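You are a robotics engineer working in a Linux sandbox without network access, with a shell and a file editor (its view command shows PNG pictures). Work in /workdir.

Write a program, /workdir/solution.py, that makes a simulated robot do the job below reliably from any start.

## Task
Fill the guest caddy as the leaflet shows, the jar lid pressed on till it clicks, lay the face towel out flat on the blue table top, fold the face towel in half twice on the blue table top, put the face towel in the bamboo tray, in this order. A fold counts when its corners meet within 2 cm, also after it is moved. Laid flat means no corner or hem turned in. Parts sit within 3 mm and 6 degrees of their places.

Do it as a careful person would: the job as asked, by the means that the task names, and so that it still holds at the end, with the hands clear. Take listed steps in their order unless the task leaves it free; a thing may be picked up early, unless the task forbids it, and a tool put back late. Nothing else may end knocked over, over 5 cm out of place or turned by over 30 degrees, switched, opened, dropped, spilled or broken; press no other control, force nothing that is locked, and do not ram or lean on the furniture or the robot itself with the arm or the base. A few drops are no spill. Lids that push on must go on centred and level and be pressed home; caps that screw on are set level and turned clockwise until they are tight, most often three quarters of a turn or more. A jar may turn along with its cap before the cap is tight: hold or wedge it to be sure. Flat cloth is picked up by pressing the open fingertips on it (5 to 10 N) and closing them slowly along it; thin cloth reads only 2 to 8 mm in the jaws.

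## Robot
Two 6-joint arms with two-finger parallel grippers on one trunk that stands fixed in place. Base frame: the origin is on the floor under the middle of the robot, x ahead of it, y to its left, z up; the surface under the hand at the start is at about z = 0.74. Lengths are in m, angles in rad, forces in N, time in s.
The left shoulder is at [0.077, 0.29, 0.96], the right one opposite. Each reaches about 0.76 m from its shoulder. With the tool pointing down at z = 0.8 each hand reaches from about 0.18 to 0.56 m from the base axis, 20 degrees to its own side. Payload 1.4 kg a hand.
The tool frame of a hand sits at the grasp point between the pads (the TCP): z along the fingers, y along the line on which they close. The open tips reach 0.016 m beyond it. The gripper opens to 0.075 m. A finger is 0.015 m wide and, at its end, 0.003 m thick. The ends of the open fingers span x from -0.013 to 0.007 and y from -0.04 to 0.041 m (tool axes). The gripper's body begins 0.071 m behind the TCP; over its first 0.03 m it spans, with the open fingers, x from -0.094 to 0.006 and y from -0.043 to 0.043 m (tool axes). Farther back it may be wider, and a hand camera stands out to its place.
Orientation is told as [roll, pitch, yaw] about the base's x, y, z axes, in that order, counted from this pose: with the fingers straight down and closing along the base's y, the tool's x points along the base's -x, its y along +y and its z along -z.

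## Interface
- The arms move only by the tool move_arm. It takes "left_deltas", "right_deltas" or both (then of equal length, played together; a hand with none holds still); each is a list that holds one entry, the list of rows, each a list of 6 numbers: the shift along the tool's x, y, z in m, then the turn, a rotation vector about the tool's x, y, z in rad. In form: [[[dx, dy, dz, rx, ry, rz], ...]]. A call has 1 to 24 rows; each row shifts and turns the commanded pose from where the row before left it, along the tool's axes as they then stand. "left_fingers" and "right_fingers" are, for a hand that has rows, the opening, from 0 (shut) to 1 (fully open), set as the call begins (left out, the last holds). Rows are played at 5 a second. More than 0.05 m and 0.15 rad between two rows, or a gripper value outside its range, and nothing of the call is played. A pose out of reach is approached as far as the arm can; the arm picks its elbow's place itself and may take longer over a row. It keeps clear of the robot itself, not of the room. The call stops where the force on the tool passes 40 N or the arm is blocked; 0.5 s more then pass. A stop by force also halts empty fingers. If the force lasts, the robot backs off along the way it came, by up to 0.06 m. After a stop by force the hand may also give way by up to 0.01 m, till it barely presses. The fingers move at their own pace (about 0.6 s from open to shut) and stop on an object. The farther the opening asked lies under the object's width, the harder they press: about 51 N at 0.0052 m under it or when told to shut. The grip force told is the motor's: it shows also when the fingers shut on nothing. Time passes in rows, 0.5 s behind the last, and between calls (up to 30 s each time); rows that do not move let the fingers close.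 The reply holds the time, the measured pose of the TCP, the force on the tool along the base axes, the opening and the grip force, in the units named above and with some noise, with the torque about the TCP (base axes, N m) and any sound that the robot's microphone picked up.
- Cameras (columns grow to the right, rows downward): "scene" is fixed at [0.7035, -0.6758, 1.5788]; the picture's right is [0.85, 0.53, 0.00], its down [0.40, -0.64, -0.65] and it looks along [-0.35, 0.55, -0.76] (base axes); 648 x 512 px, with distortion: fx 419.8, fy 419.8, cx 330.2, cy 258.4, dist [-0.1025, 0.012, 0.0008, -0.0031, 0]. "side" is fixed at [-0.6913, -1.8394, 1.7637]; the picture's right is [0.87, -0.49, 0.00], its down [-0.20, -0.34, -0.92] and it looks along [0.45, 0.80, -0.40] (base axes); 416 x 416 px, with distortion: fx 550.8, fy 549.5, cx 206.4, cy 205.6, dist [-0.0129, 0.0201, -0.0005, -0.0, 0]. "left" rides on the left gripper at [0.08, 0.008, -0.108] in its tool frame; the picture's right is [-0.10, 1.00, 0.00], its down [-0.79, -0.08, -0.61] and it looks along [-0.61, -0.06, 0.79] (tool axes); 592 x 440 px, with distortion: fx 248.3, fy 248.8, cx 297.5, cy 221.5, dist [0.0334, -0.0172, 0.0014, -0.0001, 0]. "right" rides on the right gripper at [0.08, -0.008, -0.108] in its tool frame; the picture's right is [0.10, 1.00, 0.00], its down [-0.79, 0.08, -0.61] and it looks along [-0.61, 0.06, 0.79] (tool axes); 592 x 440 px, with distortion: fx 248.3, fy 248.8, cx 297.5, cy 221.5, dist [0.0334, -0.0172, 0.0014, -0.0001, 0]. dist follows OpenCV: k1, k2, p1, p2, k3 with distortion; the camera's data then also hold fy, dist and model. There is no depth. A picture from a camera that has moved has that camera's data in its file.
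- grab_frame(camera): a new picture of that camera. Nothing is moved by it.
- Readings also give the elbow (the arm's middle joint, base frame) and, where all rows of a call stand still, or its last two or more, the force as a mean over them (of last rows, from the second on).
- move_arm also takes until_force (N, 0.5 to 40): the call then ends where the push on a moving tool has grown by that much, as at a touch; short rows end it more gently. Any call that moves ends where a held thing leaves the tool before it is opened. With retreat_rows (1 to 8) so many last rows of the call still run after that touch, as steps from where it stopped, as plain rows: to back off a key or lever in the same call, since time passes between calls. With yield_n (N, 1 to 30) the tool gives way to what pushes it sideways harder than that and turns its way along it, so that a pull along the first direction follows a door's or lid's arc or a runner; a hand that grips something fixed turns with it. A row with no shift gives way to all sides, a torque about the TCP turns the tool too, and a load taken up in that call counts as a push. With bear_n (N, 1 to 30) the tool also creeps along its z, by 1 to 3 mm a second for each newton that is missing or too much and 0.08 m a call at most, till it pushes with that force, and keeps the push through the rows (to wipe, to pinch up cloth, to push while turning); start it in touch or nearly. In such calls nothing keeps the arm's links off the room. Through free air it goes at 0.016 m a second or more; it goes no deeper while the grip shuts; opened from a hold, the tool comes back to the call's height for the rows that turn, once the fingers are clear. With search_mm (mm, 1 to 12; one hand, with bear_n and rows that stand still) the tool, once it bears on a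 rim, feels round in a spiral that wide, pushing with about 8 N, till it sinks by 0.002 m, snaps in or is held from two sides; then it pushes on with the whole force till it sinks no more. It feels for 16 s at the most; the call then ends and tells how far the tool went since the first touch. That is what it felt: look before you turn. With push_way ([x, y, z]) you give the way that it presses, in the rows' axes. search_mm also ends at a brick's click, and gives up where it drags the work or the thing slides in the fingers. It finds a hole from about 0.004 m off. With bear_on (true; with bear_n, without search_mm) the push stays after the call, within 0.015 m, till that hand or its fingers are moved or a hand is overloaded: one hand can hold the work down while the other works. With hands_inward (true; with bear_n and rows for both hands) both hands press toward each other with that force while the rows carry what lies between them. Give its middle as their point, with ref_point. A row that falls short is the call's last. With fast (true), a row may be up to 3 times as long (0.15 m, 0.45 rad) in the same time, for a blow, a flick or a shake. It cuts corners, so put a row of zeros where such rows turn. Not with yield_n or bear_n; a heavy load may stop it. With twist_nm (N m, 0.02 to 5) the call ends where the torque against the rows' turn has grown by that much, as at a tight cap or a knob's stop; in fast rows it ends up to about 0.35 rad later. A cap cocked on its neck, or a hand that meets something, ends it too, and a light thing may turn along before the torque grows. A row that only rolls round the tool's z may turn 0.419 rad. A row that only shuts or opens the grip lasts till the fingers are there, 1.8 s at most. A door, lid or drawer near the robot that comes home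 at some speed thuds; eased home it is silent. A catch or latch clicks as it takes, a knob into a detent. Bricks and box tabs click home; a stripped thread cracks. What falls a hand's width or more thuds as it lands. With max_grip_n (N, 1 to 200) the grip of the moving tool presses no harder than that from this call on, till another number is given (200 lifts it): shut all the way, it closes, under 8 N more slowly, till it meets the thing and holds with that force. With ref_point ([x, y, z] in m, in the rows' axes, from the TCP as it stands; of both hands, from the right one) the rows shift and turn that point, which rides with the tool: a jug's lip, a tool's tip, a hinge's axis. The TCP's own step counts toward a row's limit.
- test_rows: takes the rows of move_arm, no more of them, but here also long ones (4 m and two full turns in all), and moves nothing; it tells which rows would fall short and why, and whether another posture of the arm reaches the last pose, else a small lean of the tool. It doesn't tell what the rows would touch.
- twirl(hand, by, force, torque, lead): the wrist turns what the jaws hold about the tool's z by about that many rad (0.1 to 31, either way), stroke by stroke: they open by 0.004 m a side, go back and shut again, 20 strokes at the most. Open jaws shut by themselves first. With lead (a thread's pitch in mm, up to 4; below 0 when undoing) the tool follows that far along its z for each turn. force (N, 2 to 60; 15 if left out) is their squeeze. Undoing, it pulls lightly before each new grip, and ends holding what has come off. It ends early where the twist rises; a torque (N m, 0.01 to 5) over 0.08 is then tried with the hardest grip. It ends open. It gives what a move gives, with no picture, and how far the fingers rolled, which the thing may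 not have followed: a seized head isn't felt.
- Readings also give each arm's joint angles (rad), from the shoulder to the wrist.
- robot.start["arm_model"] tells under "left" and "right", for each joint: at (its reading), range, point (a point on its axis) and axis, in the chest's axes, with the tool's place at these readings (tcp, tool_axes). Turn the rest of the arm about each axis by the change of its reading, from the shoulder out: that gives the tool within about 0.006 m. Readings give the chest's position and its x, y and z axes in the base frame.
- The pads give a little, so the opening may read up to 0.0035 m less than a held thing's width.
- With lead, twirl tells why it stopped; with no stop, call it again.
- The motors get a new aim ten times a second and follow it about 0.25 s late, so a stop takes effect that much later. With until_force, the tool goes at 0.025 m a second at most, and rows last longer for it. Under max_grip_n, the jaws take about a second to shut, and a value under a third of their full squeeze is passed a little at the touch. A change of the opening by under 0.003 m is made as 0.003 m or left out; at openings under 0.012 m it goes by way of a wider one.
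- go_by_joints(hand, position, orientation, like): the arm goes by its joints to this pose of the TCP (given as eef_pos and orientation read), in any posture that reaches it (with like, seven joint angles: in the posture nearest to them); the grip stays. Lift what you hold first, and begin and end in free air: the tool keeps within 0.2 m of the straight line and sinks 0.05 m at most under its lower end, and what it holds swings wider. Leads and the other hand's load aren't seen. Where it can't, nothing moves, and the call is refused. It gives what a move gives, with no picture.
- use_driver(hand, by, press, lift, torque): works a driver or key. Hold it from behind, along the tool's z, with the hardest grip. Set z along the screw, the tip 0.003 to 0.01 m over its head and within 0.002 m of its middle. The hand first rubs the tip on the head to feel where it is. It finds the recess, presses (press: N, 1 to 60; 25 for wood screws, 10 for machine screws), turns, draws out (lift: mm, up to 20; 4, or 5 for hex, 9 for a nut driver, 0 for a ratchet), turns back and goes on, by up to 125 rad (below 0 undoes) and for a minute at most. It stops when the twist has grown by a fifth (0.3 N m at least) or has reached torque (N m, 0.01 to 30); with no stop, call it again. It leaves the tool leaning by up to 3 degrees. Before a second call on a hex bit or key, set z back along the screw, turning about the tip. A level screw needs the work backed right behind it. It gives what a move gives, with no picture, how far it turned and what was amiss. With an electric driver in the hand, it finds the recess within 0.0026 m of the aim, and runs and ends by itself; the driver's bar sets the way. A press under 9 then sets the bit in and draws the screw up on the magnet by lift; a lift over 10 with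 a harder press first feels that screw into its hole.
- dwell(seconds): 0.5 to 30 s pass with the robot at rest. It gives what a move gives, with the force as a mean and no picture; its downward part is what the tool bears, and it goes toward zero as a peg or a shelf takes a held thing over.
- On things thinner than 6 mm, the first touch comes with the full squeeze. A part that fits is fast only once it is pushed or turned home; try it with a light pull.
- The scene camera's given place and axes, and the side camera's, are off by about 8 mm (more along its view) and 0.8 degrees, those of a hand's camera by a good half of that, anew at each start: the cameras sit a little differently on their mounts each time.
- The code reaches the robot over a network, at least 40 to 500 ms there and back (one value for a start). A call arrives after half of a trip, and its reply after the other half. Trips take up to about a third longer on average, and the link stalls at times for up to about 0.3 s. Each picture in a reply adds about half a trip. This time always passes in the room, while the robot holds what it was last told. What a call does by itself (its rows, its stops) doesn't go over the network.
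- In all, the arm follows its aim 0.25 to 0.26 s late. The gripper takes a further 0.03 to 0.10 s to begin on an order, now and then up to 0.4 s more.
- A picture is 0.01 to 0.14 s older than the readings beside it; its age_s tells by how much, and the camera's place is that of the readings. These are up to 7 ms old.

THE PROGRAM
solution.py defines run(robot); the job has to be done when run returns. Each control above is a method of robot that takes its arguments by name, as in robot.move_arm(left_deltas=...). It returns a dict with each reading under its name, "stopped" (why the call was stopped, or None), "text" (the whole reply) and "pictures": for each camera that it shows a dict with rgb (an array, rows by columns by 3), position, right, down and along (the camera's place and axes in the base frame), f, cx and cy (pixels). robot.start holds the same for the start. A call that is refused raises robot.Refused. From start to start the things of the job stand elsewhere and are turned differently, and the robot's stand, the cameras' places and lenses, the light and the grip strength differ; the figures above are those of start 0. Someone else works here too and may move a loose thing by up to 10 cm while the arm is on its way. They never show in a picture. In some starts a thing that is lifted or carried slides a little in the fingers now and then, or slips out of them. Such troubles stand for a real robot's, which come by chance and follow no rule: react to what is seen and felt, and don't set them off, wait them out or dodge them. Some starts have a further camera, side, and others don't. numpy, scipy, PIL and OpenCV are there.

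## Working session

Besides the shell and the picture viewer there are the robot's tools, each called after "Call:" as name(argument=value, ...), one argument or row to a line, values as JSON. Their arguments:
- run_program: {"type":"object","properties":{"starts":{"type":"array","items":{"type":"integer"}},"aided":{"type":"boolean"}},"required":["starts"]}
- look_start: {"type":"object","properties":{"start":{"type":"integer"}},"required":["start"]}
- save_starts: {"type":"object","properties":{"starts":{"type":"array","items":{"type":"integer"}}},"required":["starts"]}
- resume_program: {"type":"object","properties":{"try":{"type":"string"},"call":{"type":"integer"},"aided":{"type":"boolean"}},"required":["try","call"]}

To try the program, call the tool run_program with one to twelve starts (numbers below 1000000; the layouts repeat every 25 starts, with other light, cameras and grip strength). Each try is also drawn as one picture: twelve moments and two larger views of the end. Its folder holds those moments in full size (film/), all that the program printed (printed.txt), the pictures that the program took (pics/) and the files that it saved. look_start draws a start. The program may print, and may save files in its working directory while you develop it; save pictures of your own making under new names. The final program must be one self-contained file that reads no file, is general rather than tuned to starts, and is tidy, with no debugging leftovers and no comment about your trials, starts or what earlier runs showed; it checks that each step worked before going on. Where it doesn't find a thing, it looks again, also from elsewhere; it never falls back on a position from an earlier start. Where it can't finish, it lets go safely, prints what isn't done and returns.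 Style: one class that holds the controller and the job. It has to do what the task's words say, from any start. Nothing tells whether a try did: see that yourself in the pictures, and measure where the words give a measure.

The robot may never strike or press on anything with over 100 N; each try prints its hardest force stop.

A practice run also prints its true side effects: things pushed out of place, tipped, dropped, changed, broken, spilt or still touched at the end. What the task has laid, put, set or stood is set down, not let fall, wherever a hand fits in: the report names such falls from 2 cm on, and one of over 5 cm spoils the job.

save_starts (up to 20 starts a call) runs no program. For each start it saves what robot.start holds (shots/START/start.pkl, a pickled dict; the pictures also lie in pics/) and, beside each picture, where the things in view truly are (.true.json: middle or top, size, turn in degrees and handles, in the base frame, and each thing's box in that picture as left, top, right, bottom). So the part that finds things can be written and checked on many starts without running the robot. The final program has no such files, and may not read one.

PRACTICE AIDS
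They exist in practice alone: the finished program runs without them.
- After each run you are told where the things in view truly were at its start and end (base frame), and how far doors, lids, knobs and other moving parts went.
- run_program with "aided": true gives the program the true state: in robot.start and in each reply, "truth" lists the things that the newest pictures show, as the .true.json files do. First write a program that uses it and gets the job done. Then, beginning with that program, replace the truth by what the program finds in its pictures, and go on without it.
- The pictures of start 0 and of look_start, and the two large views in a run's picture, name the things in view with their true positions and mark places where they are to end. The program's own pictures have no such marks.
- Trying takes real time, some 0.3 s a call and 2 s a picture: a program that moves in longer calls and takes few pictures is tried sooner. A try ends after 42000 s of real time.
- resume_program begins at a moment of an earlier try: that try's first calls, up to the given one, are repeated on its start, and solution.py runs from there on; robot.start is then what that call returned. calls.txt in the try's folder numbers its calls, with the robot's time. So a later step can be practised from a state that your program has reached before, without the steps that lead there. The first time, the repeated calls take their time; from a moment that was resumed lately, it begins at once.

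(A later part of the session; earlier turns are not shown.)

```bash
cd /workdir; dev/last.sh | grep -vE 'look \[|see_towel'; cp runs/069_start301/shots.png dev/view/a.png
```

```text
17:48:08
runs/069_start301
[72 0] start    TR-BR [-3,-2] TL-BL [-11,1] BR [0,0] BL [9,295] z [3,9,8,3] tip [66,39,203] j 75.1
[78 148] down     TR-BR [-3,-2] TL-BL [-11,1] BR [0,0] BL [9,295] z [2,7,8,3] tip [12,27,7] j 30.3
[80 151] shut     TR-BR [-3,-1] TL-BL [-11,1] BR [0,2] BL [6,290] z [3,9,8,3] tip [12,27,6] j 0.0
[82 153] STOP stopped in row 5 (right hand): the held thing left the tool; the commanded pose is now the measured one
[83 153] pulled   TR-BR [-2,-1] TL-BL [-11,1] BR [0,-2] BL [6,290] z [4,10,8,3] tip [13,28,16] j 0.0
[86 156] free     TR-BR [-2,-1] TL-BL [-11,1] BR [0,-2] BL [6,290] z [4,10,8,3] tip [12,28,81] j 42.2
[90 159] STEP f2 
[97 169] f2.s1 [[458,-44,757],[449,-320,750],[447,-319,744],[451,-50,743]] open 0.49 near [9,2,2,9] wide 276 [74.5,7.8] [[413,-60,745]]
[97 169] bite [53,-30]
[98 169] scoop    w 276 f [-4,-6,2,9] o [4,3,279,273] z [4,10,17,3] tip [46,260,5] j 7.8 F [7.0,6.0,6.0]
[100 173] f2.c2 [[452,-178,863],[449,-320,750],[447,-319,744],[444,-175,846]] open 0.31 near [9,2,2,9] wide 145 [74.5,7.1] []
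[103 177] f2.c3 [[450,-305,782],[449,-325,749],[446,-324,743],[442,-293,769]] open 0.24 near [14,3,3,14] wide 33 [74.5,7.1] [[401,-302,763]]
[106 185] f2.end [[445,-350,756],[449,-325,748],[446,-324,743],[440,-325,777]] open 0.27 near [25,3,3,6] wide 26 [74.5,24.1] []
[107 185] f2       w 26 f [-3,-6,-4,3] o [-1,-2,-27,-2] z [3,8,16,37] tip [44,-26,84] j 24.1 F [-2.0,2.0,-2.0]
[113 191] GAP [0,23]
[114 191] STEP tray 
[130 216] tray.s1 [[450,-301,772],[442,-297,755],[433,-304,751],[434,-303,793]] open 0.23 near [9,9,1,1] wide 17 [74.5,8.8] [[404,-278,750]]
[130 216] bite [52,53]
[131 216] scoop    w 17 f [11,3,-6,10] o [18,26,22,19] z [11,15,32,53] tip [42,42,10] j 8.8 F [-0.0,-2.0,7.0]
[133 220] tray.c2 [[462,-201,925],[454,-201,908],[442,-207,910],[446,-198,946]] open 0.13 near [8,8,10,9] wide 21 [74.5,8.2] []
[135 225] tray.c3 [[525,-537,924],[524,-532,908],[517,-519,908],[525,-528,944]] open 0.14 near [5,4,12,4] wide 20 [74.5,8.2] []
[137 229] tray.c4 [[412,-538,789],[414,-533,774],[408,-525,762],[407,-530,810]] open 0.21 near [5,5,5,5] wide 14 [74.5,8.2] [[425,-497,768]]
[140 233] tray.end [[378,-529,760],[394,-528,752],[400,-523,748],[396,-538,776]] open 0.25 near [16,8,8,10] wide 23 [74.5,54.7] []
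[142 233] tray     w 23 f [48,43,42,33] o [46,40,24,42] z [8,12,20,36] tip [75,18,90] j 54.7 F [-0.0,-0.0,-2.0]
[148 242] GAP [19,4]
```

View /workdir/dev/view/a.png

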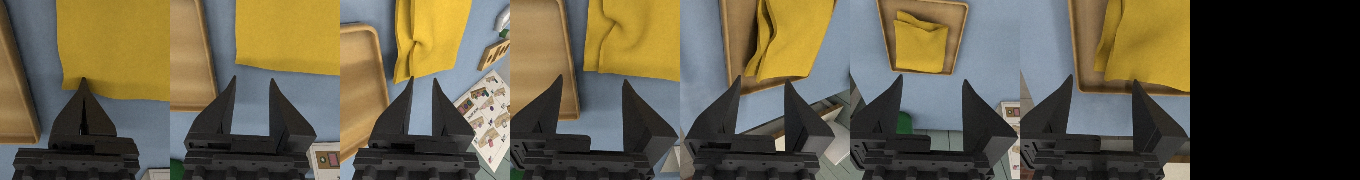

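```bash
cd /workdir/dev; cat > do7.txt <<'E'
for a in ((.045,.012,.02,0.0,6.0),(.045,.03,.035,0.008,4.0),(.055,.012,.02,0.0,3.0)):
    log("PULL",a); pull(J,q,*a); q=half_again(J,q)
E
./rh.sh do7.txt
```

```text
17:48:18
```

Call:
resume_program(
  try="056_start301",
  call=69,
  aided=true,
)

```text
start 301: the program ran to its end; ended at 216 s after 65 calls; force stops 0; side effects: none; picture: runs/070_start301/film.png
truly, at the start (base frame, m): tooth mug middle [0.414, 0.314, 0.782], turned -97.0 degrees; balm jar middle [0.301, 0.327, 0.767], turned -106.0 degrees; soap dish middle [0.385, 0.088, 0.753], turned -152.0 degrees; lotion bottle middle [0.445, 0.168, 0.784], turned -90.0 degrees; guest soap middle [0.39, 0.394, 0.751], turned -112.0 degrees; jar lid middle [0.341, 0.194, 0.747], turned -49.0 degrees; face towel middle [0.511, -0.2, 0.762], its own corners [[0.58, -0.107, 0.743], [0.553, -0.245, 0.743], [0.546, -0.296, 0.744], [0.394, -0.121, 0.749]], 31% lying open; blue table top top [0.63, -0.12, 0.74], turned -90.0 degrees; bamboo tray top [0.455, -0.47, 0.745], turned -90.0 degrees; guest caddy middle [0.53, 0.19, 0.751], turned -90.0 degrees; bamboo tray middle [0.455, -0.47, 0.751], turned -90.0 degrees
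truly, at the end (base frame, m): tooth mug middle [0.414, 0.314, 0.782], turned -97.0 degrees; balm jar middle [0.301, 0.327, 0.767], turned -106.0 degrees; soap dish middle [0.385, 0.088, 0.753], turned -152.0 degrees; lotion bottle middle [0.445, 0.168, 0.784], turned -90.0 degrees; guest soap middle [0.39, 0.394, 0.751], turned -112.0 degrees; jar lid middle [0.341, 0.194, 0.747], turned -49.0 degrees; face towel middle [0.393, -0.21, 0.746], its own corners [[0.49, -0.083, 0.748], [0.439, -0.359, 0.751], [0.44, -0.358, 0.744], [0.48, -0.081, 0.743]], 51% lying open; blue table top top [0.63, -0.12, 0.74], turned -90.0 degrees; bamboo tray top [0.455, -0.47, 0.745], turned -90.0 degrees; bamboo tray middle [0.455, -0.47, 0.751], turned -90.0 degrees; guest caddy middle [0.53, 0.19, 0.751], turned -90.0 degrees
```

```bash
cd /workdir; dev/last.sh | grep -vE 'look \[|see_towel'; cp runs/070_start301/shots.png dev/view/a.png
```

```text
17:51:47
runs/070_start301
[72 0] start    TR-BR [-3,-2] TL-BL [-11,1] BR [0,0] BL [10,295] z [3,9,8,3] tip [66,39,203] j 75.1
[72 0] PULL (0.045,0.012,0.02,0.0,6.0)
[78 148] down     TR-BR [-3,-2] TL-BL [-11,1] BR [0,0] BL [10,295] z [2,7,8,3] tip [13,34,6] j 45.2
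[80 151] shut     TR-BR [-2,0] TL-BL [-11,0] BR [0,15] BL [-1,279] z [2,8,8,3] tip [13,35,6] j 8.8
[83 153] pulled   TR-BR [-3,-3] TL-BL [-10,0] BR [0,18] BL [-3,278] z [3,8,8,3] tip [13,36,16] j 8.8
[86 156] free     TR-BR [-2,-5] TL-BL [-10,0] BR [-1,-6] BL [-3,278] z [4,9,8,3] tip [12,35,83] j 41.8
[90 159] PULL (0.045,0.03,0.035,0.008,4.0)
[96 167] down     TR-BR [-3,-3] TL-BL [-10,0] BR [0,-10] BL [-3,278] z [3,12,8,3] tip [23,45,7] j 44.9
[98 169] shut     TR-BR [-2,-4] TL-BL [-10,0] BR [1,8] BL [-9,266] z [3,10,8,3] tip [23,44,7] j 8.8
[101 172] pulled   TR-BR [-2,-5] TL-BL [-10,0] BR [-1,7] BL [-12,261] z [3,9,8,3] tip [24,38,18] j 8.8
[104 175] free     TR-BR [-1,-4] TL-BL [-10,0] BR [1,-18] BL [-12,261] z [3,9,8,3] tip [25,38,84] j 41.8
[111 185] PULL (0.055,0.012,0.02,0.0,3.0)
[119 198] down     TR-BR [-2,-4] TL-BL [-10,0] BR [2,-18] BL [-12,261] z [2,7,8,3] tip [10,19,7] j 55.4
[121 201] shut     TR-BR [-2,-1] TL-BL [-10,-1] BR [-1,5] BL [-21,246] z [2,7,8,3] tip [11,22,6] j 9.9
[124 203] pulled   TR-BR [1,-4] TL-BL [-10,-1] BR [-3,7] BL [-22,244] z [8,12,8,3] tip [11,20,18] j 9.5
[127 206] free     TR-BR [1,-1] TL-BL [-10,-1] BR [1,-35] BL [-22,244] z [4,11,8,3] tip [12,20,84] j 41.5
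```

View /workdir/dev/view/a.png

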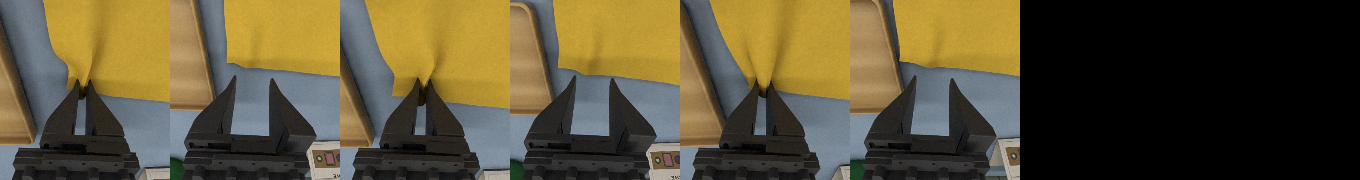

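```bash
cd /workdir; for f in runs/05[5-7]_*/log.txt; do awk -v f=$f '/STEP tug/ {deep=($0 ~ /0.075/); head=$0} /look \[/ {match($0,/open [0-9.]+/); op=substr($0,RSTART,RLENGTH)} /tug\.p/ && deep {match($0,/wide [0-9]+ \[[^]]*\]/); print f, op, substr($0,RSTART,RLENGTH)}' $f; done | sed 's/runs.//; s/.log.txt//' | head -60
```

```text
056_start178 open 0.25 wide 24 [74.6, 11.2]
056_start178 open 0.49 wide 325 [74.9, 4.2]
056_start182 open 0.27 wide 62 [75.0, 5.2]
056_start182 open 0.27 wide 168 [75.0, 5.8]
056_start182 open 0.27 wide 18 [75.0, 3.9]
056_start184 open 0.25 wide 12 [41.8, 7.6]
056_start184 open 0.41 wide 281 [4.2, 74.9]
056_start184 open 0.52 wide 277 [74.9, 5.3]
056_start186 open 0.29 wide 202 [74.7, 8.6]
056_start189 open 0.28 wide 30 [74.5, 3.8]
056_start189 open 0.28 wide 46 [74.8, 3.2]
056_start290 open 0.33 wide 144 [74.9, 3.8]
056_start290 open 0.27 wide 22 [75.0, 3.6]
056_start290 open 0.28 wide 63 [41.6, 4.6]
056_start301 open 0.27 wide 22 [41.8, 10.9]
056_start301 open 0.5 wide 283 [75.1, 3.7]
056_start301 open 0.43 wide 235 [74.5, 5.4]
056_start306 open 0.52 wide 293 [74.6, 5.8]
056_start306 open 0.27 wide 12 [42.5, 7.2]
056_start306 open 0.28 wide 59 [74.9, 4.1]
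056_start306 open 0.28 wide 29 [74.9, 4.1]
056_start315 open 0.27 wide 36 [74.9, 4.2]
056_start315 open 0.26 wide 43 [74.9, 3.8]
056_start315 open 0.31 wide 68 [74.9, 4.9]
056_start315 open 0.46 wide 271 [4.2, 74.9]
056_start326 open 0.23 wide 19 [74.5, 2.4]
056_start326 open 0.86 wide 362 [74.8, 4.3]
056_start326 open 0.27 wide 24 [41.6, 3.5]
056_start331 open 0.53 wide 286 [75.0, 3.9]
056_start331 open 0.27 wide 26 [75.0, 2.6]
056_start331 open 0.52 wide 263 [75.0, 5.6]
057_start221 open 0.51 wide 286 [74.6, 3.4]
057_start351 open 0.51 wide 305 [75.0, 6.1]
057_start356 open 0.31 wide 87 [75.0, 4.8]
057_start356 open 0.52 wide 285 [75.0, 3.8]
057_start365 open 0.25 wide 92 [75.0, 5.9]
057_start365 open 0.28 wide 33 [75.0, 6.2]
057_start376 open 0.53 wide 303 [74.8, 6.0]
057_start376 open 0.53 wide 288 [75.2, 4.0]
057_start381 open 0.28 wide 20 [42.3, 5.9]
057_start401 open 0.26 wide 40 [74.9, 2.9]
057_start406 open 0.27 wide 46 [41.8, 5.3]
057_start415 open 0.34 wide 203 [75.0, 2.7]
057_start415 open 0.52 wide 286 [75.0, 3.9]
057_start426 open 0.52 wide 300 [74.8, 4.1]
057_start426 open 0.26 wide 13 [74.5, 4.1]
057_start431 open 0.29 wide 44 [75.0, 3.6]
057_start431 open 0.54 wide 295 [75.0, 4.0]
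```

```bash
cd /workdir/dev; cat > do7.txt <<'E'
for a in ((.042,.03,.06,0.0,6.0),(.042,.02,.048,0.0,6.0),(.042,.04,.06,0.012,6.0,.025)):
    log("PULL",a); pull(J,q,*a); q=half_again(J,q)
E
./rh.sh do7.txt
```

```text
17:52:25
```

Call:
resume_program(
  try="056_start301",
  call=69,
  aided=true,
)

```text
start 301: the program ran to its end; ended at 211 s after 63 calls; force stops 0; side effects: none; picture: runs/071_start301/film.png
truly, at the start (base frame, m): tooth mug middle [0.414, 0.314, 0.782], turned -97.0 degrees; balm jar middle [0.301, 0.327, 0.767], turned -106.0 degrees; soap dish middle [0.385, 0.088, 0.753], turned -152.0 degrees; lotion bottle middle [0.445, 0.168, 0.784], turned -90.0 degrees; guest soap middle [0.39, 0.394, 0.751], turned -112.0 degrees; jar lid middle [0.341, 0.194, 0.747], turned -49.0 degrees; face towel middle [0.511, -0.2, 0.762], its own corners [[0.58, -0.107, 0.743], [0.553, -0.245, 0.743], [0.546, -0.296, 0.744], [0.394, -0.121, 0.749]], 31% lying open; blue table top top [0.63, -0.12, 0.74], turned -90.0 degrees; bamboo tray top [0.455, -0.47, 0.745], turned -90.0 degrees; guest caddy middle [0.53, 0.19, 0.751], turned -90.0 degrees; bamboo tray middle [0.455, -0.47, 0.751], turned -90.0 degrees
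truly, at the end (base frame, m): tooth mug middle [0.414, 0.314, 0.782], turned -97.0 degrees; balm jar middle [0.301, 0.327, 0.767], turned -106.0 degrees; soap dish middle [0.385, 0.088, 0.753], turned -152.0 degrees; lotion bottle middle [0.445, 0.168, 0.784], turned -90.0 degrees; guest soap middle [0.39, 0.394, 0.751], turned -112.0 degrees; jar lid middle [0.341, 0.194, 0.747], turned -49.0 degrees; face towel middle [0.391, -0.217, 0.747], its own corners [[0.475, -0.081, 0.748], [0.447, -0.362, 0.743], [0.455, -0.352, 0.747], [0.464, -0.078, 0.743]], 50% lying open; blue table top top [0.63, -0.12, 0.74], turned -90.0 degrees; bamboo tray top [0.455, -0.47, 0.745], turned -90.0 degrees; bamboo tray middle [0.455, -0.47, 0.751], turned -90.0 degrees; guest caddy middle [0.53, 0.19, 0.751], turned -90.0 degrees
```

```bash
cd /workdir; dev/last.sh | grep -vE 'look \[|see_towel'; cp runs/071_start301/shots.png dev/view/a.png
```

```text
17:55:25
runs/071_start301
[72 0] start    TR-BR [-3,-2] TL-BL [-11,1] BR [0,0] BL [10,295] z [3,9,8,3] tip [66,39,203] j 75.1
[72 0] PULL (0.042,0.03,0.06,0.0,6.0)
[79 150] down     TR-BR [-1,-1] TL-BL [-11,2] BR [0,0] BL [10,294] z [4,10,8,3] tip [54,50,7] j 41.1
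[81 152] shut     TR-BR [8,-12] TL-BL [-10,1] BR [8,10] BL [6,278] z [7,9,8,3] tip [55,51,7] j 9.2
[84 154] pulled   TR-BR [12,-15] TL-BL [-10,1] BR [3,13] BL [5,276] z [4,9,8,3] tip [55,51,18] j 9.2
[87 157] free     TR-BR [6,-10] TL-BL [-10,1] BR [-4,-6] BL [5,276] z [7,8,8,3] tip [52,52,83] j 42.2
[94 167] PULL (0.042,0.02,0.048,0.0,6.0)
[101 180] down     TR-BR [6,-9] TL-BL [-10,1] BR [-4,-9] BL [5,276] z [9,10,8,3] tip [41,27,7] j 40.1
[103 182] shut     TR-BR [12,-12] TL-BL [-11,-1] BR [4,2] BL [4,271] z [7,11,8,3] tip [41,26,7] j 7.1
[106 184] pulled   TR-BR [7,-12] TL-BL [-11,-1] BR [6,4] BL [4,271] z [10,10,8,3] tip [41,27,19] j 7.1
[109 188] free     TR-BR [6,-9] TL-BL [-11,-1] BR [-9,-13] BL [4,271] z [6,7,8,3] tip [40,27,83] j 42.2
[113 190] PULL (0.042,0.04,0.06,0.012,6.0,0.025)
[120 200] down     TR-BR [6,-8] TL-BL [-11,-1] BR [-9,-14] BL [4,271] z [6,8,8,3] tip [53,37,7] j 41.1
[122 202] shut     TR-BR [7,-7] TL-BL [-11,-2] BR [-8,2] BL [1,261] z [6,10,8,3] tip [53,37,6] j 6.5
[125 205] pulled   TR-BR [5,-17] TL-BL [-11,-2] BR [-12,8] BL [-6,245] z [7,23,8,3] tip [54,26,34] j 6.1
[128 208] free     TR-BR [7,-10] TL-BL [-11,-2] BR [-14,-28] BL [-6,246] z [7,3,8,3] tip [53,25,86] j 42.2
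```

View /workdir/dev/view/a.png

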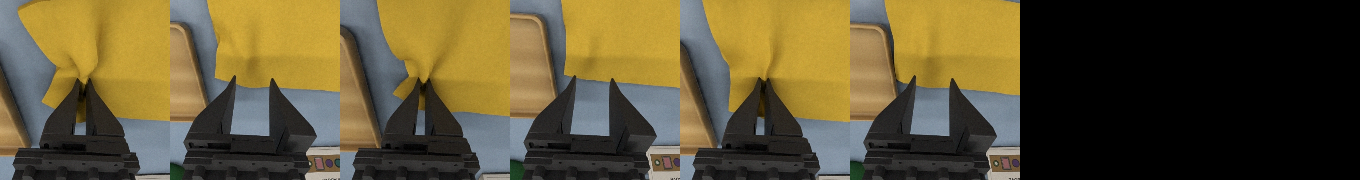

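```bash
cd /workdir; cp -r src dev/src_071; cd dev; python - <<'E'
from ed import edit
edit('src/70_towel.py',
("    def scoop(self, corner, inward", "    def let_slip(", '''    def scoop(self, corner, inward, along, layers):
        """The right hand takes all layers at an edge, so far along it from a corner.  It leans, so
        that one finger slides under them from outside as the other comes down on them.  Gives the
        hand's yaw and pitch, and the way from the corner to the fingers."""
        hand, sign, stages = "right", np.sign(inward[1]), SCOOPS[layers]
        opening, roll, depth, height = stages[0]
        spot = self.spot(hand, [Record(xy=corner, inward=unit(inward + unit(along)))],
                         at(corner + along + depth * inward, TABLE + height),
                         heading(sign * inward) - np.pi / 2, [sign * roll], opening, but=["tray"])
        if spot is None:
            raise Trouble("no way to take the towel's edge")
        self.park("left")
        self.sight({hand: spot}, partial(square_corner, z=TABLE + 0.002 + layers * LAYER / 2), OPENING)
        self.press_on({hand: pose_of(spot)}, opening, 7.0, 0.004 + layers * LAYER)
        corner, stop = spot.corners[0].xy, None
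        for opening, roll, depth, height in stages[1:]:
            pose = tip_at(at(corner + along + depth * inward, TABLE + height),
                          tool_axes(*spot.attitude[:2], sign * roll))
            q = reach(self.true_arm(hand), *pose)[0]
            way = q + self.give(hand, q, -7.0 * UP) - self.aims[hand]
            shares = [0.5, 1.0, 1.0] if opening else [0.4, 0.8, 1.0, 1.0, 1.0]
            stop = stop or self.play({hand: self.aims[hand] + np.outer(shares, way)}, {hand: opening},
                                     max_grip_n=50.0)
        if stop or not self.holds_cloth(hand, layers):
            self.let_slip({hand: -depth * inward}, 0.8 * stages[0][0])
            raise Trouble(stop or "missed a layer of the towel")
        return spot.attitude[:2], self.tip(hand)[:2] - corner

'''),
('''        spot, grip = self.scoop(half[3], -left, -0.05 * ahead, 2, SCOOPS[2])
''','''        attitude, grip = self.scoop(half[3], -left, -0.05 * ahead, 2)
'''),
("+ 0.017 * left, TABLE + 0.02)", "+ SHORT * left, TABLE + 0.02)"),
('''            return {hand: np.array([*spot.attitude[:2], roll])}

        put_roll''','''            return {hand: np.array([*attitude, roll])}

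        put_roll'''),
("    def tray_ways(self, quarter):", "    def in_place(", '''    def layer_gap(self, quarter, lie):
        """The way from where the outermost layers of the folded towel end to the corner of its top
        layer, at the corner where they are free."""
        i, = lie.free
        spot = self.spot("right", [corners_of(quarter)[i]], at(quarter.mean(0), lie.level),
                         heading(leftwards(quarter)) - np.pi / 2, but=["tray"])
        if spot is None:
            raise Trouble("no way to look at the towel's corners")
        view = self.sight({"right": spot}, partial(square_corner, z=lie.level + 0.002), OPENING)
        return top_corner(view, spot.corners[0], lie.level + 0.009) - spot.corners[0].xy

    def move_folded(self, quarter, i, goal, left, floor):
        """Lifts the folded towel by its open side, next to the corner i, and draws it out to the
        left on a floor so that this corner comes to the goal."""
        hand, ahead, own = "right", -turned_left(left), leftwards(quarter)
        inward, back = own * (1 if i == 2 else -1), turned_left(own)
        (yaw, pitch), grip = self.scoop(quarter[i], inward, ALONG * back, 4)
        hanging = 0.15 - grip @ inward
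        self.carry({hand: [self.tip(hand) + at(far * inward, height) for far, height in
                           ((0.02, 0.06), (0.07, hanging + 0.01), (0.09, hanging + 0.05))]},
                   {hand: np.array([yaw, pitch, 0.22 * inward @ own])}, 0.015)
        end = goal - (grip @ inward) * left - (grip @ back) * ahead

        def lead(stations, roll, step, **options):
            if not self.holds_cloth(hand, 4):
                raise Trouble("a layer of the towel has slipped out")
            self.carry({hand: [at(end - share * hanging * left, floor + height)
                               for share, height in stations]},
                       {hand: np.array([heading(ahead), pitch, roll])}, step, **options)

        lead([(1.12, hanging + 0.055)], -0.3, 0.02, rest=3)
        lead([(1.12, hanging + 0.025), (0.87, 0.87 * hanging), (0.38, 0.43 * hanging), (0.13, 0.03),
              (0.0, 0.022)], -0.5, 0.012)
        self.let_slip({hand: 0.04 * left}, 0.055)
        return goal + TOWEL / 2 * np.array([-ahead, -ahead - left, -left, 0 * left])

    def turn_over(self, quarter, square):
        """Turns the folded towel over where it lies.  Its outer sheet, which the way round the fold
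        has left short at the top, is thereby drawn even with the inner one."""
        left = leftwards(quarter)
        return self.move_folded(quarter, 2, quarter[3] + 0.01 * left, left, TABLE)

    def put_in_tray(self, quarter, square):
        hand, above = "right", self.things["tray"].p + [-0.07, 0.0, 0.22]
        self.travel({hand: self.lifted(hand, (above, tool_axes(0.0, 0.1)), 0.0)}, OPENING)
        if "tray" not in self.look(hand).landmarks:
            del self.things["tray"]
            self.find(["tray"], [hand])
        tray = self.things["tray"]
        ahead, left = yawed(wrap(heading(tray.axes[:, 0]), np.pi / 2))[:2, :2].T
        return self.move_folded(quarter, 3, tray.p[:2] + 0.08 * (ahead + left), left, TABLE + 0.005)

'''),
("        steps = (self.fold_once, self.fold_again, self.put_in_tray)", None, '''        lies = (FLAT, HALF, QUARTER, TURNED, STORED)
        steps = (self.fold_once, self.fold_again, self.turn_over, self.put_in_tray)
        square = self.towel_place()
        points, done, tries = square + [0.04, 0.0], 0, 0
        for look in range(LOOKS):
            lie, slack = lies[done], 0.0002 * max(look - LOOKS / 2, 0)
            try:
                cloth = self.see_towel(points, lie.level)
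                points, corners = cloth.points[::20], neat_corners(cloth, lie, slack)
                tries += 1
                if (corners is not None and self.in_place(cloth, lie, slack) and tries < 5
                        and (not lie.gap or norm(self.layer_gap(corners, lie)) < lie.gap + slack)):
                    if lie is STORED:
                        return
                    self.tried = []
                    points = steps[done](corners, square)
                    done, tries = done + 1, 0
                    continue
                points = square = self.towel_place()
                done, tries = 0, 0
                if lie is FLAT:
                    self.spread_out(cloth, square)
                else:   # by a corner at which its layers are free
                    self.shake_out(cloth, square, cloth.middle + [-0.1, 0.1 if 2 in lie.free else -0.1], DEEP)
            except Trouble as trouble:
                print("Towel:", trouble)
                self.put_cloth_down(square)
        raise Trouble("the towel is not folded and in the tray")
'''))
edit('src/35_cloth.py',
("LIGHT = 0.005 ", "LOOKS = ", '''SHORT = 0.033           # how far short of the lower edge the fingers end the second fold
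ALONG = 0.06            # how far from its hems the folded towel is held
'''),
("# Opening and roll, stage by stage", "# Turns of a hand from", '''# The stages in which a hand scoops up an edge of so many layers: its opening and roll, and how far
# inside the edge and how high over the table the middle of its fingers' ends is.
SCOOPS = {2: ((0.048, 0.25, 0.015, 0.006), (0.0, 0.25, 0.045, 0.0076)),
          4: ((0.07, 0.19, 0.026, 0.0066), (0.045, 0.31, 0.039, 0.007), (0.028, 0.52, 0.049, 0.007),
              (0.0, 0.52, 0.057, 0.01))}
'''),
('Lie = namedtuple', 'PLAN = ', '''Lie = namedtuple("Lie", "sides short long stray free gap level")
FLAT = Lie((TOWEL, TOWEL), 0.015, 0.03, 0.0095, {}, None, CLOTH)
HALF = Lie((TOWEL, 0.147), 0.013, 0.012, 0.014, {2: 0.016, 3: 0.016}, None, CLOTH + 0.003)
QUARTER = Lie((0.15, 0.15), 0.02, 0.025, 0.016, {2: 0.022}, 0.04, CLOTH + 0.008)
TURNED = Lie((0.15, 0.15), 0.022, 0.022, 0.016, {3: 0.019}, 0.018, CLOTH + 0.008)
STORED = Lie((0.15, 0.15), 0.025, 0.022, 0.018, {3: 0.019}, 0.018, CLOTH + 0.012)
'''),
('''    along, slants = np.arange(0.008, 0.032, 0.001)''','''    sides = sides[np.argsort(np.abs(sides[:, 1]))]   # away from the hems, and from the open side
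    along, slants = np.arange(0.008, 0.032, 0.001)'''),
("(0.028, 0.042)[i]", "(0.028, 0.05)[i]"))
s=open('x28r.py').read()
s=s.replace("log('bite', im(r[1] @ AX.T))","log('bite', im(r[1] @ AX.T), r[0])")
open('x28r.py','w').write(s)
E
python - <<'E'
import numpy as np
inward=np.array([-1,1])/2**.5; tl=np.array([-inward[1],inward[0]])
print((inward+np.outer([1,-1],tl))/2**.5)
E
cat > do7.txt <<'E'
p=J.fold_again(q,None); stack(J,"f2"); shot(J)
q=again(J,p); log("GAP",im(J.layer_gap(q,QUARTER))); shot(J)
STEP[:]="tray",0
p=J.turn_over(q,None); stack(J,"turned"); shot(J)
q=again(J,p); shot(J); log("GAP",im(J.layer_gap(q,TURNED))); shot(J)
p=J.put_in_tray(q,None); shot(J)
ORDER[1]=J.things["tray"].p[:2]; AX[:]=[-1,0],[0,1]; stack(J,"tray")
q=quadrangle(J.see_towel(p,STORED.level)).corners; shot(J)
log("GAP",im(J.layer_gap(q,STORED))); shot(J)
E
./rh.sh do7.txt
```

```text
[[-1.  0.]
 [ 0.  1.]]
17:58:24
```

Call:
resume_program(
  try="056_start301",
  call=69,
  aided=true,
)

```text
start 301: the program ran to its end; ended at 187 s after 39 calls; force stops 0; side effects: none; picture: runs/072_start301/film.png
truly, at the start (base frame, m): tooth mug middle [0.414, 0.314, 0.782], turned -97.0 degrees; balm jar middle [0.301, 0.327, 0.767], turned -106.0 degrees; soap dish middle [0.385, 0.088, 0.753], turned -152.0 degrees; lotion bottle middle [0.445, 0.168, 0.784], turned -90.0 degrees; guest soap middle [0.39, 0.394, 0.751], turned -112.0 degrees; jar lid middle [0.341, 0.194, 0.747], turned -49.0 degrees; face towel middle [0.511, -0.2, 0.762], its own corners [[0.58, -0.107, 0.743], [0.553, -0.245, 0.743], [0.546, -0.296, 0.744], [0.394, -0.121, 0.749]], 31% lying open; blue table top top [0.63, -0.12, 0.74], turned -90.0 degrees; bamboo tray top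 [0.455, -0.47, 0.745], turned -90.0 degrees; guest caddy middle [0.53, 0.19, 0.751], turned -90.0 degrees; bamboo tray middle [0.455, -0.47, 0.751], turned -90.0 degrees
truly, at the end (base frame, m): tooth mug middle [0.414, 0.314, 0.782], turned -97.0 degrees; balm jar middle [0.301, 0.327, 0.767], turned -106.0 degrees; soap dish middle [0.385, 0.088, 0.753], turned -152.0 degrees; lotion bottle middle [0.445, 0.168, 0.784], turned -90.0 degrees; guest soap middle [0.39, 0.394, 0.751], turned -112.0 degrees; jar lid middle [0.341, 0.194, 0.747], turned -49.0 degrees; face towel middle [0.38, -0.235, 0.752], its own corners [[0.444, -0.307, 0.757], [0.447, -0.313, 0.749], [0.443, -0.313, 0.743], [0.443, -0.293, 0.765]], 27% lying open; blue table top top [0.63, -0.12, 0.74], turned -90.0 degrees; bamboo tray top [0.455, -0.47, 0.745], turned -90.0 degrees; bamboo tray middle [0.455, -0.47, 0.751], turned -90.0 degrees; guest caddy middle [0.53, 0.19, 0.751], turned -90.0 degrees
 3 (right hand): the held thing left the tool; the commanded pose is now the measured one
```

```bash
cd /workdir; dev/last.sh | grep -vE 'look \[|see_towel'; tail -5 runs/072_start301/log.txt | cut -c1-200; cp runs/072_start301/shots.png dev/view/a.png
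```

```text
18:01:03
runs/072_start301
[72 0] start    TR-BR [-3,-2] TL-BL [-11,1] BR [0,0] BL [10,295] z [3,9,8,3] tip [66,39,203] j 75.1
[72 0] STEP f2 
[80 152] f2.s1 [[453,-52,765],[448,-321,750],[445,-320,744],[442,-46,756]] open 0.48 near [13,3,3,13] wide 275 [74.5,4.4] [[416,-64,745]]
[80 152] bite [49,-38] [-0.063  0.15 ]
[81 152] scoop    w 275 f [-2,-5,7,19] o [3,2,271,276] z [4,10,25,16] tip [43,257,5] j 4.4 F [5.0,5.0,6.0]
[83 156] f2.c2 [[446,-183,865],[448,-321,750],[445,-320,744],[434,-165,859]] open 0.34 near [22,3,3,22] wide 157 [74.5,4.1] []
[86 160] f2.c3 [[446,-304,776],[448,-322,750],[445,-321,744],[431,-287,784]] open 0.27 near [17,3,3,23] wide 39 [74.5,4.1] [[404,-288,762]]
[89 165] f2.end [[445,-314,757],[448,-322,750],[445,-321,744],[442,-301,765]] open 0.27 near [7,3,3,13] wide 22 [74.5,24.1] []
[90 165] f2       w 22 f [-2,-5,-1,2] o [2,1,9,22] z [4,10,17,25] tip [42,-21,80] j 24.1 F [-0.0,1.0,-2.0]
[96 171] GAP [-3,21]
[105 182] STOP stopped in row 3 (right hand): the held thing left the tool; the commanded pose is now the measured one
[108 186] scoop    w 20 f [1,-3,0,2] o [10,10,16,30] z [3,9,17,25] tip [63,-20,71] j 56.4 F [-0.0,0.0,-3.0]
[108 186] Traceback (most recent call last):
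<run_path>.Trouble: stopped in row 3 (right hand): the held thing left the tool; the commanded pose is now the measured one

    r = f(J, *a, **k); STEP[1] += 1
  File "solution.py", line 2143, in scoop
    raise Trouble(stop or "missed a layer of the towel")
<run_path>.Trouble: stopped in row 3 (right hand): the held thing left the tool; the commanded pose is now the measured one
```

```bash
cd /workdir; ls; ls dev | head -100; wc -l src/*.py
```

```text
__pycache__
dev
pics
runs
shots
solution.py
src
start0
view
base.py
build.sh
cam.py
colstat.py
do1.txt
do2.txt
do3.txt
do4.txt
do5.txt
do6.txt
do7.txt
drops.py
e1.py
e2.py
e3.py
e3x.py
ed.py
errm.py
f1p.py
f2.py
firsts.py
folds.py
harness.py
hp.py
last.sh
lays.py
ld.py
lg.sh
lib.py
lk.py
looks_052.pkl
looks_053.pkl
looks_054.pkl
looks_055.pkl
mk_held.py
mk_looks.py
mk_tab.py
montage.py
pics.py
qc.py
qc_052.pkl
qc_053.pkl
qc_055.pkl
rh.sh
rr.sh
rs.py
rs2.py
see.sh
seq.sh
sights.py
sim.py
smoke.py
snaps.sh
spy.py
src_050
src_054
src_055
src_056
src_057
src_066
src_071
src_old_api
stack.py
t_a.py
t_arms.py
t_ch.py
t_cl.py
t_cl2.py
t_cor.py
t_dry.py
t_err.py
t_ev.py
t_f1.py
t_f1s.py
t_f2.py
t_f3.py
t_fall.py
t_filt.py
t_fing.py
t_flat.py
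t_flat2.py
t_flip.py
t_fric.py
t_full.py
t_h3.py
t_half.py
t_half2.py
t_half3.py
t_hang.py
t_heap.py
t_held.py
t_held2.py
t_held3.py
t_held4.py
t_hv.py
t_js.py
t_kp.py
t_lab.py
t_lag.py
t_lag2.py
    28 src/00_head.py
   139 src/10_geom.py
   117 src/20_shapes.py
   318 src/30_vision.py
   259 src/35_cloth.py
   123 src/37_body.py
   219 src/50_core.py
   130 src/55_move.py
   138 src/57_plan.py
   133 src/60_find.py
   329 src/65_parts.py
   552 src/70_towel.py
    30 src/90_job.py
  2515 total
```

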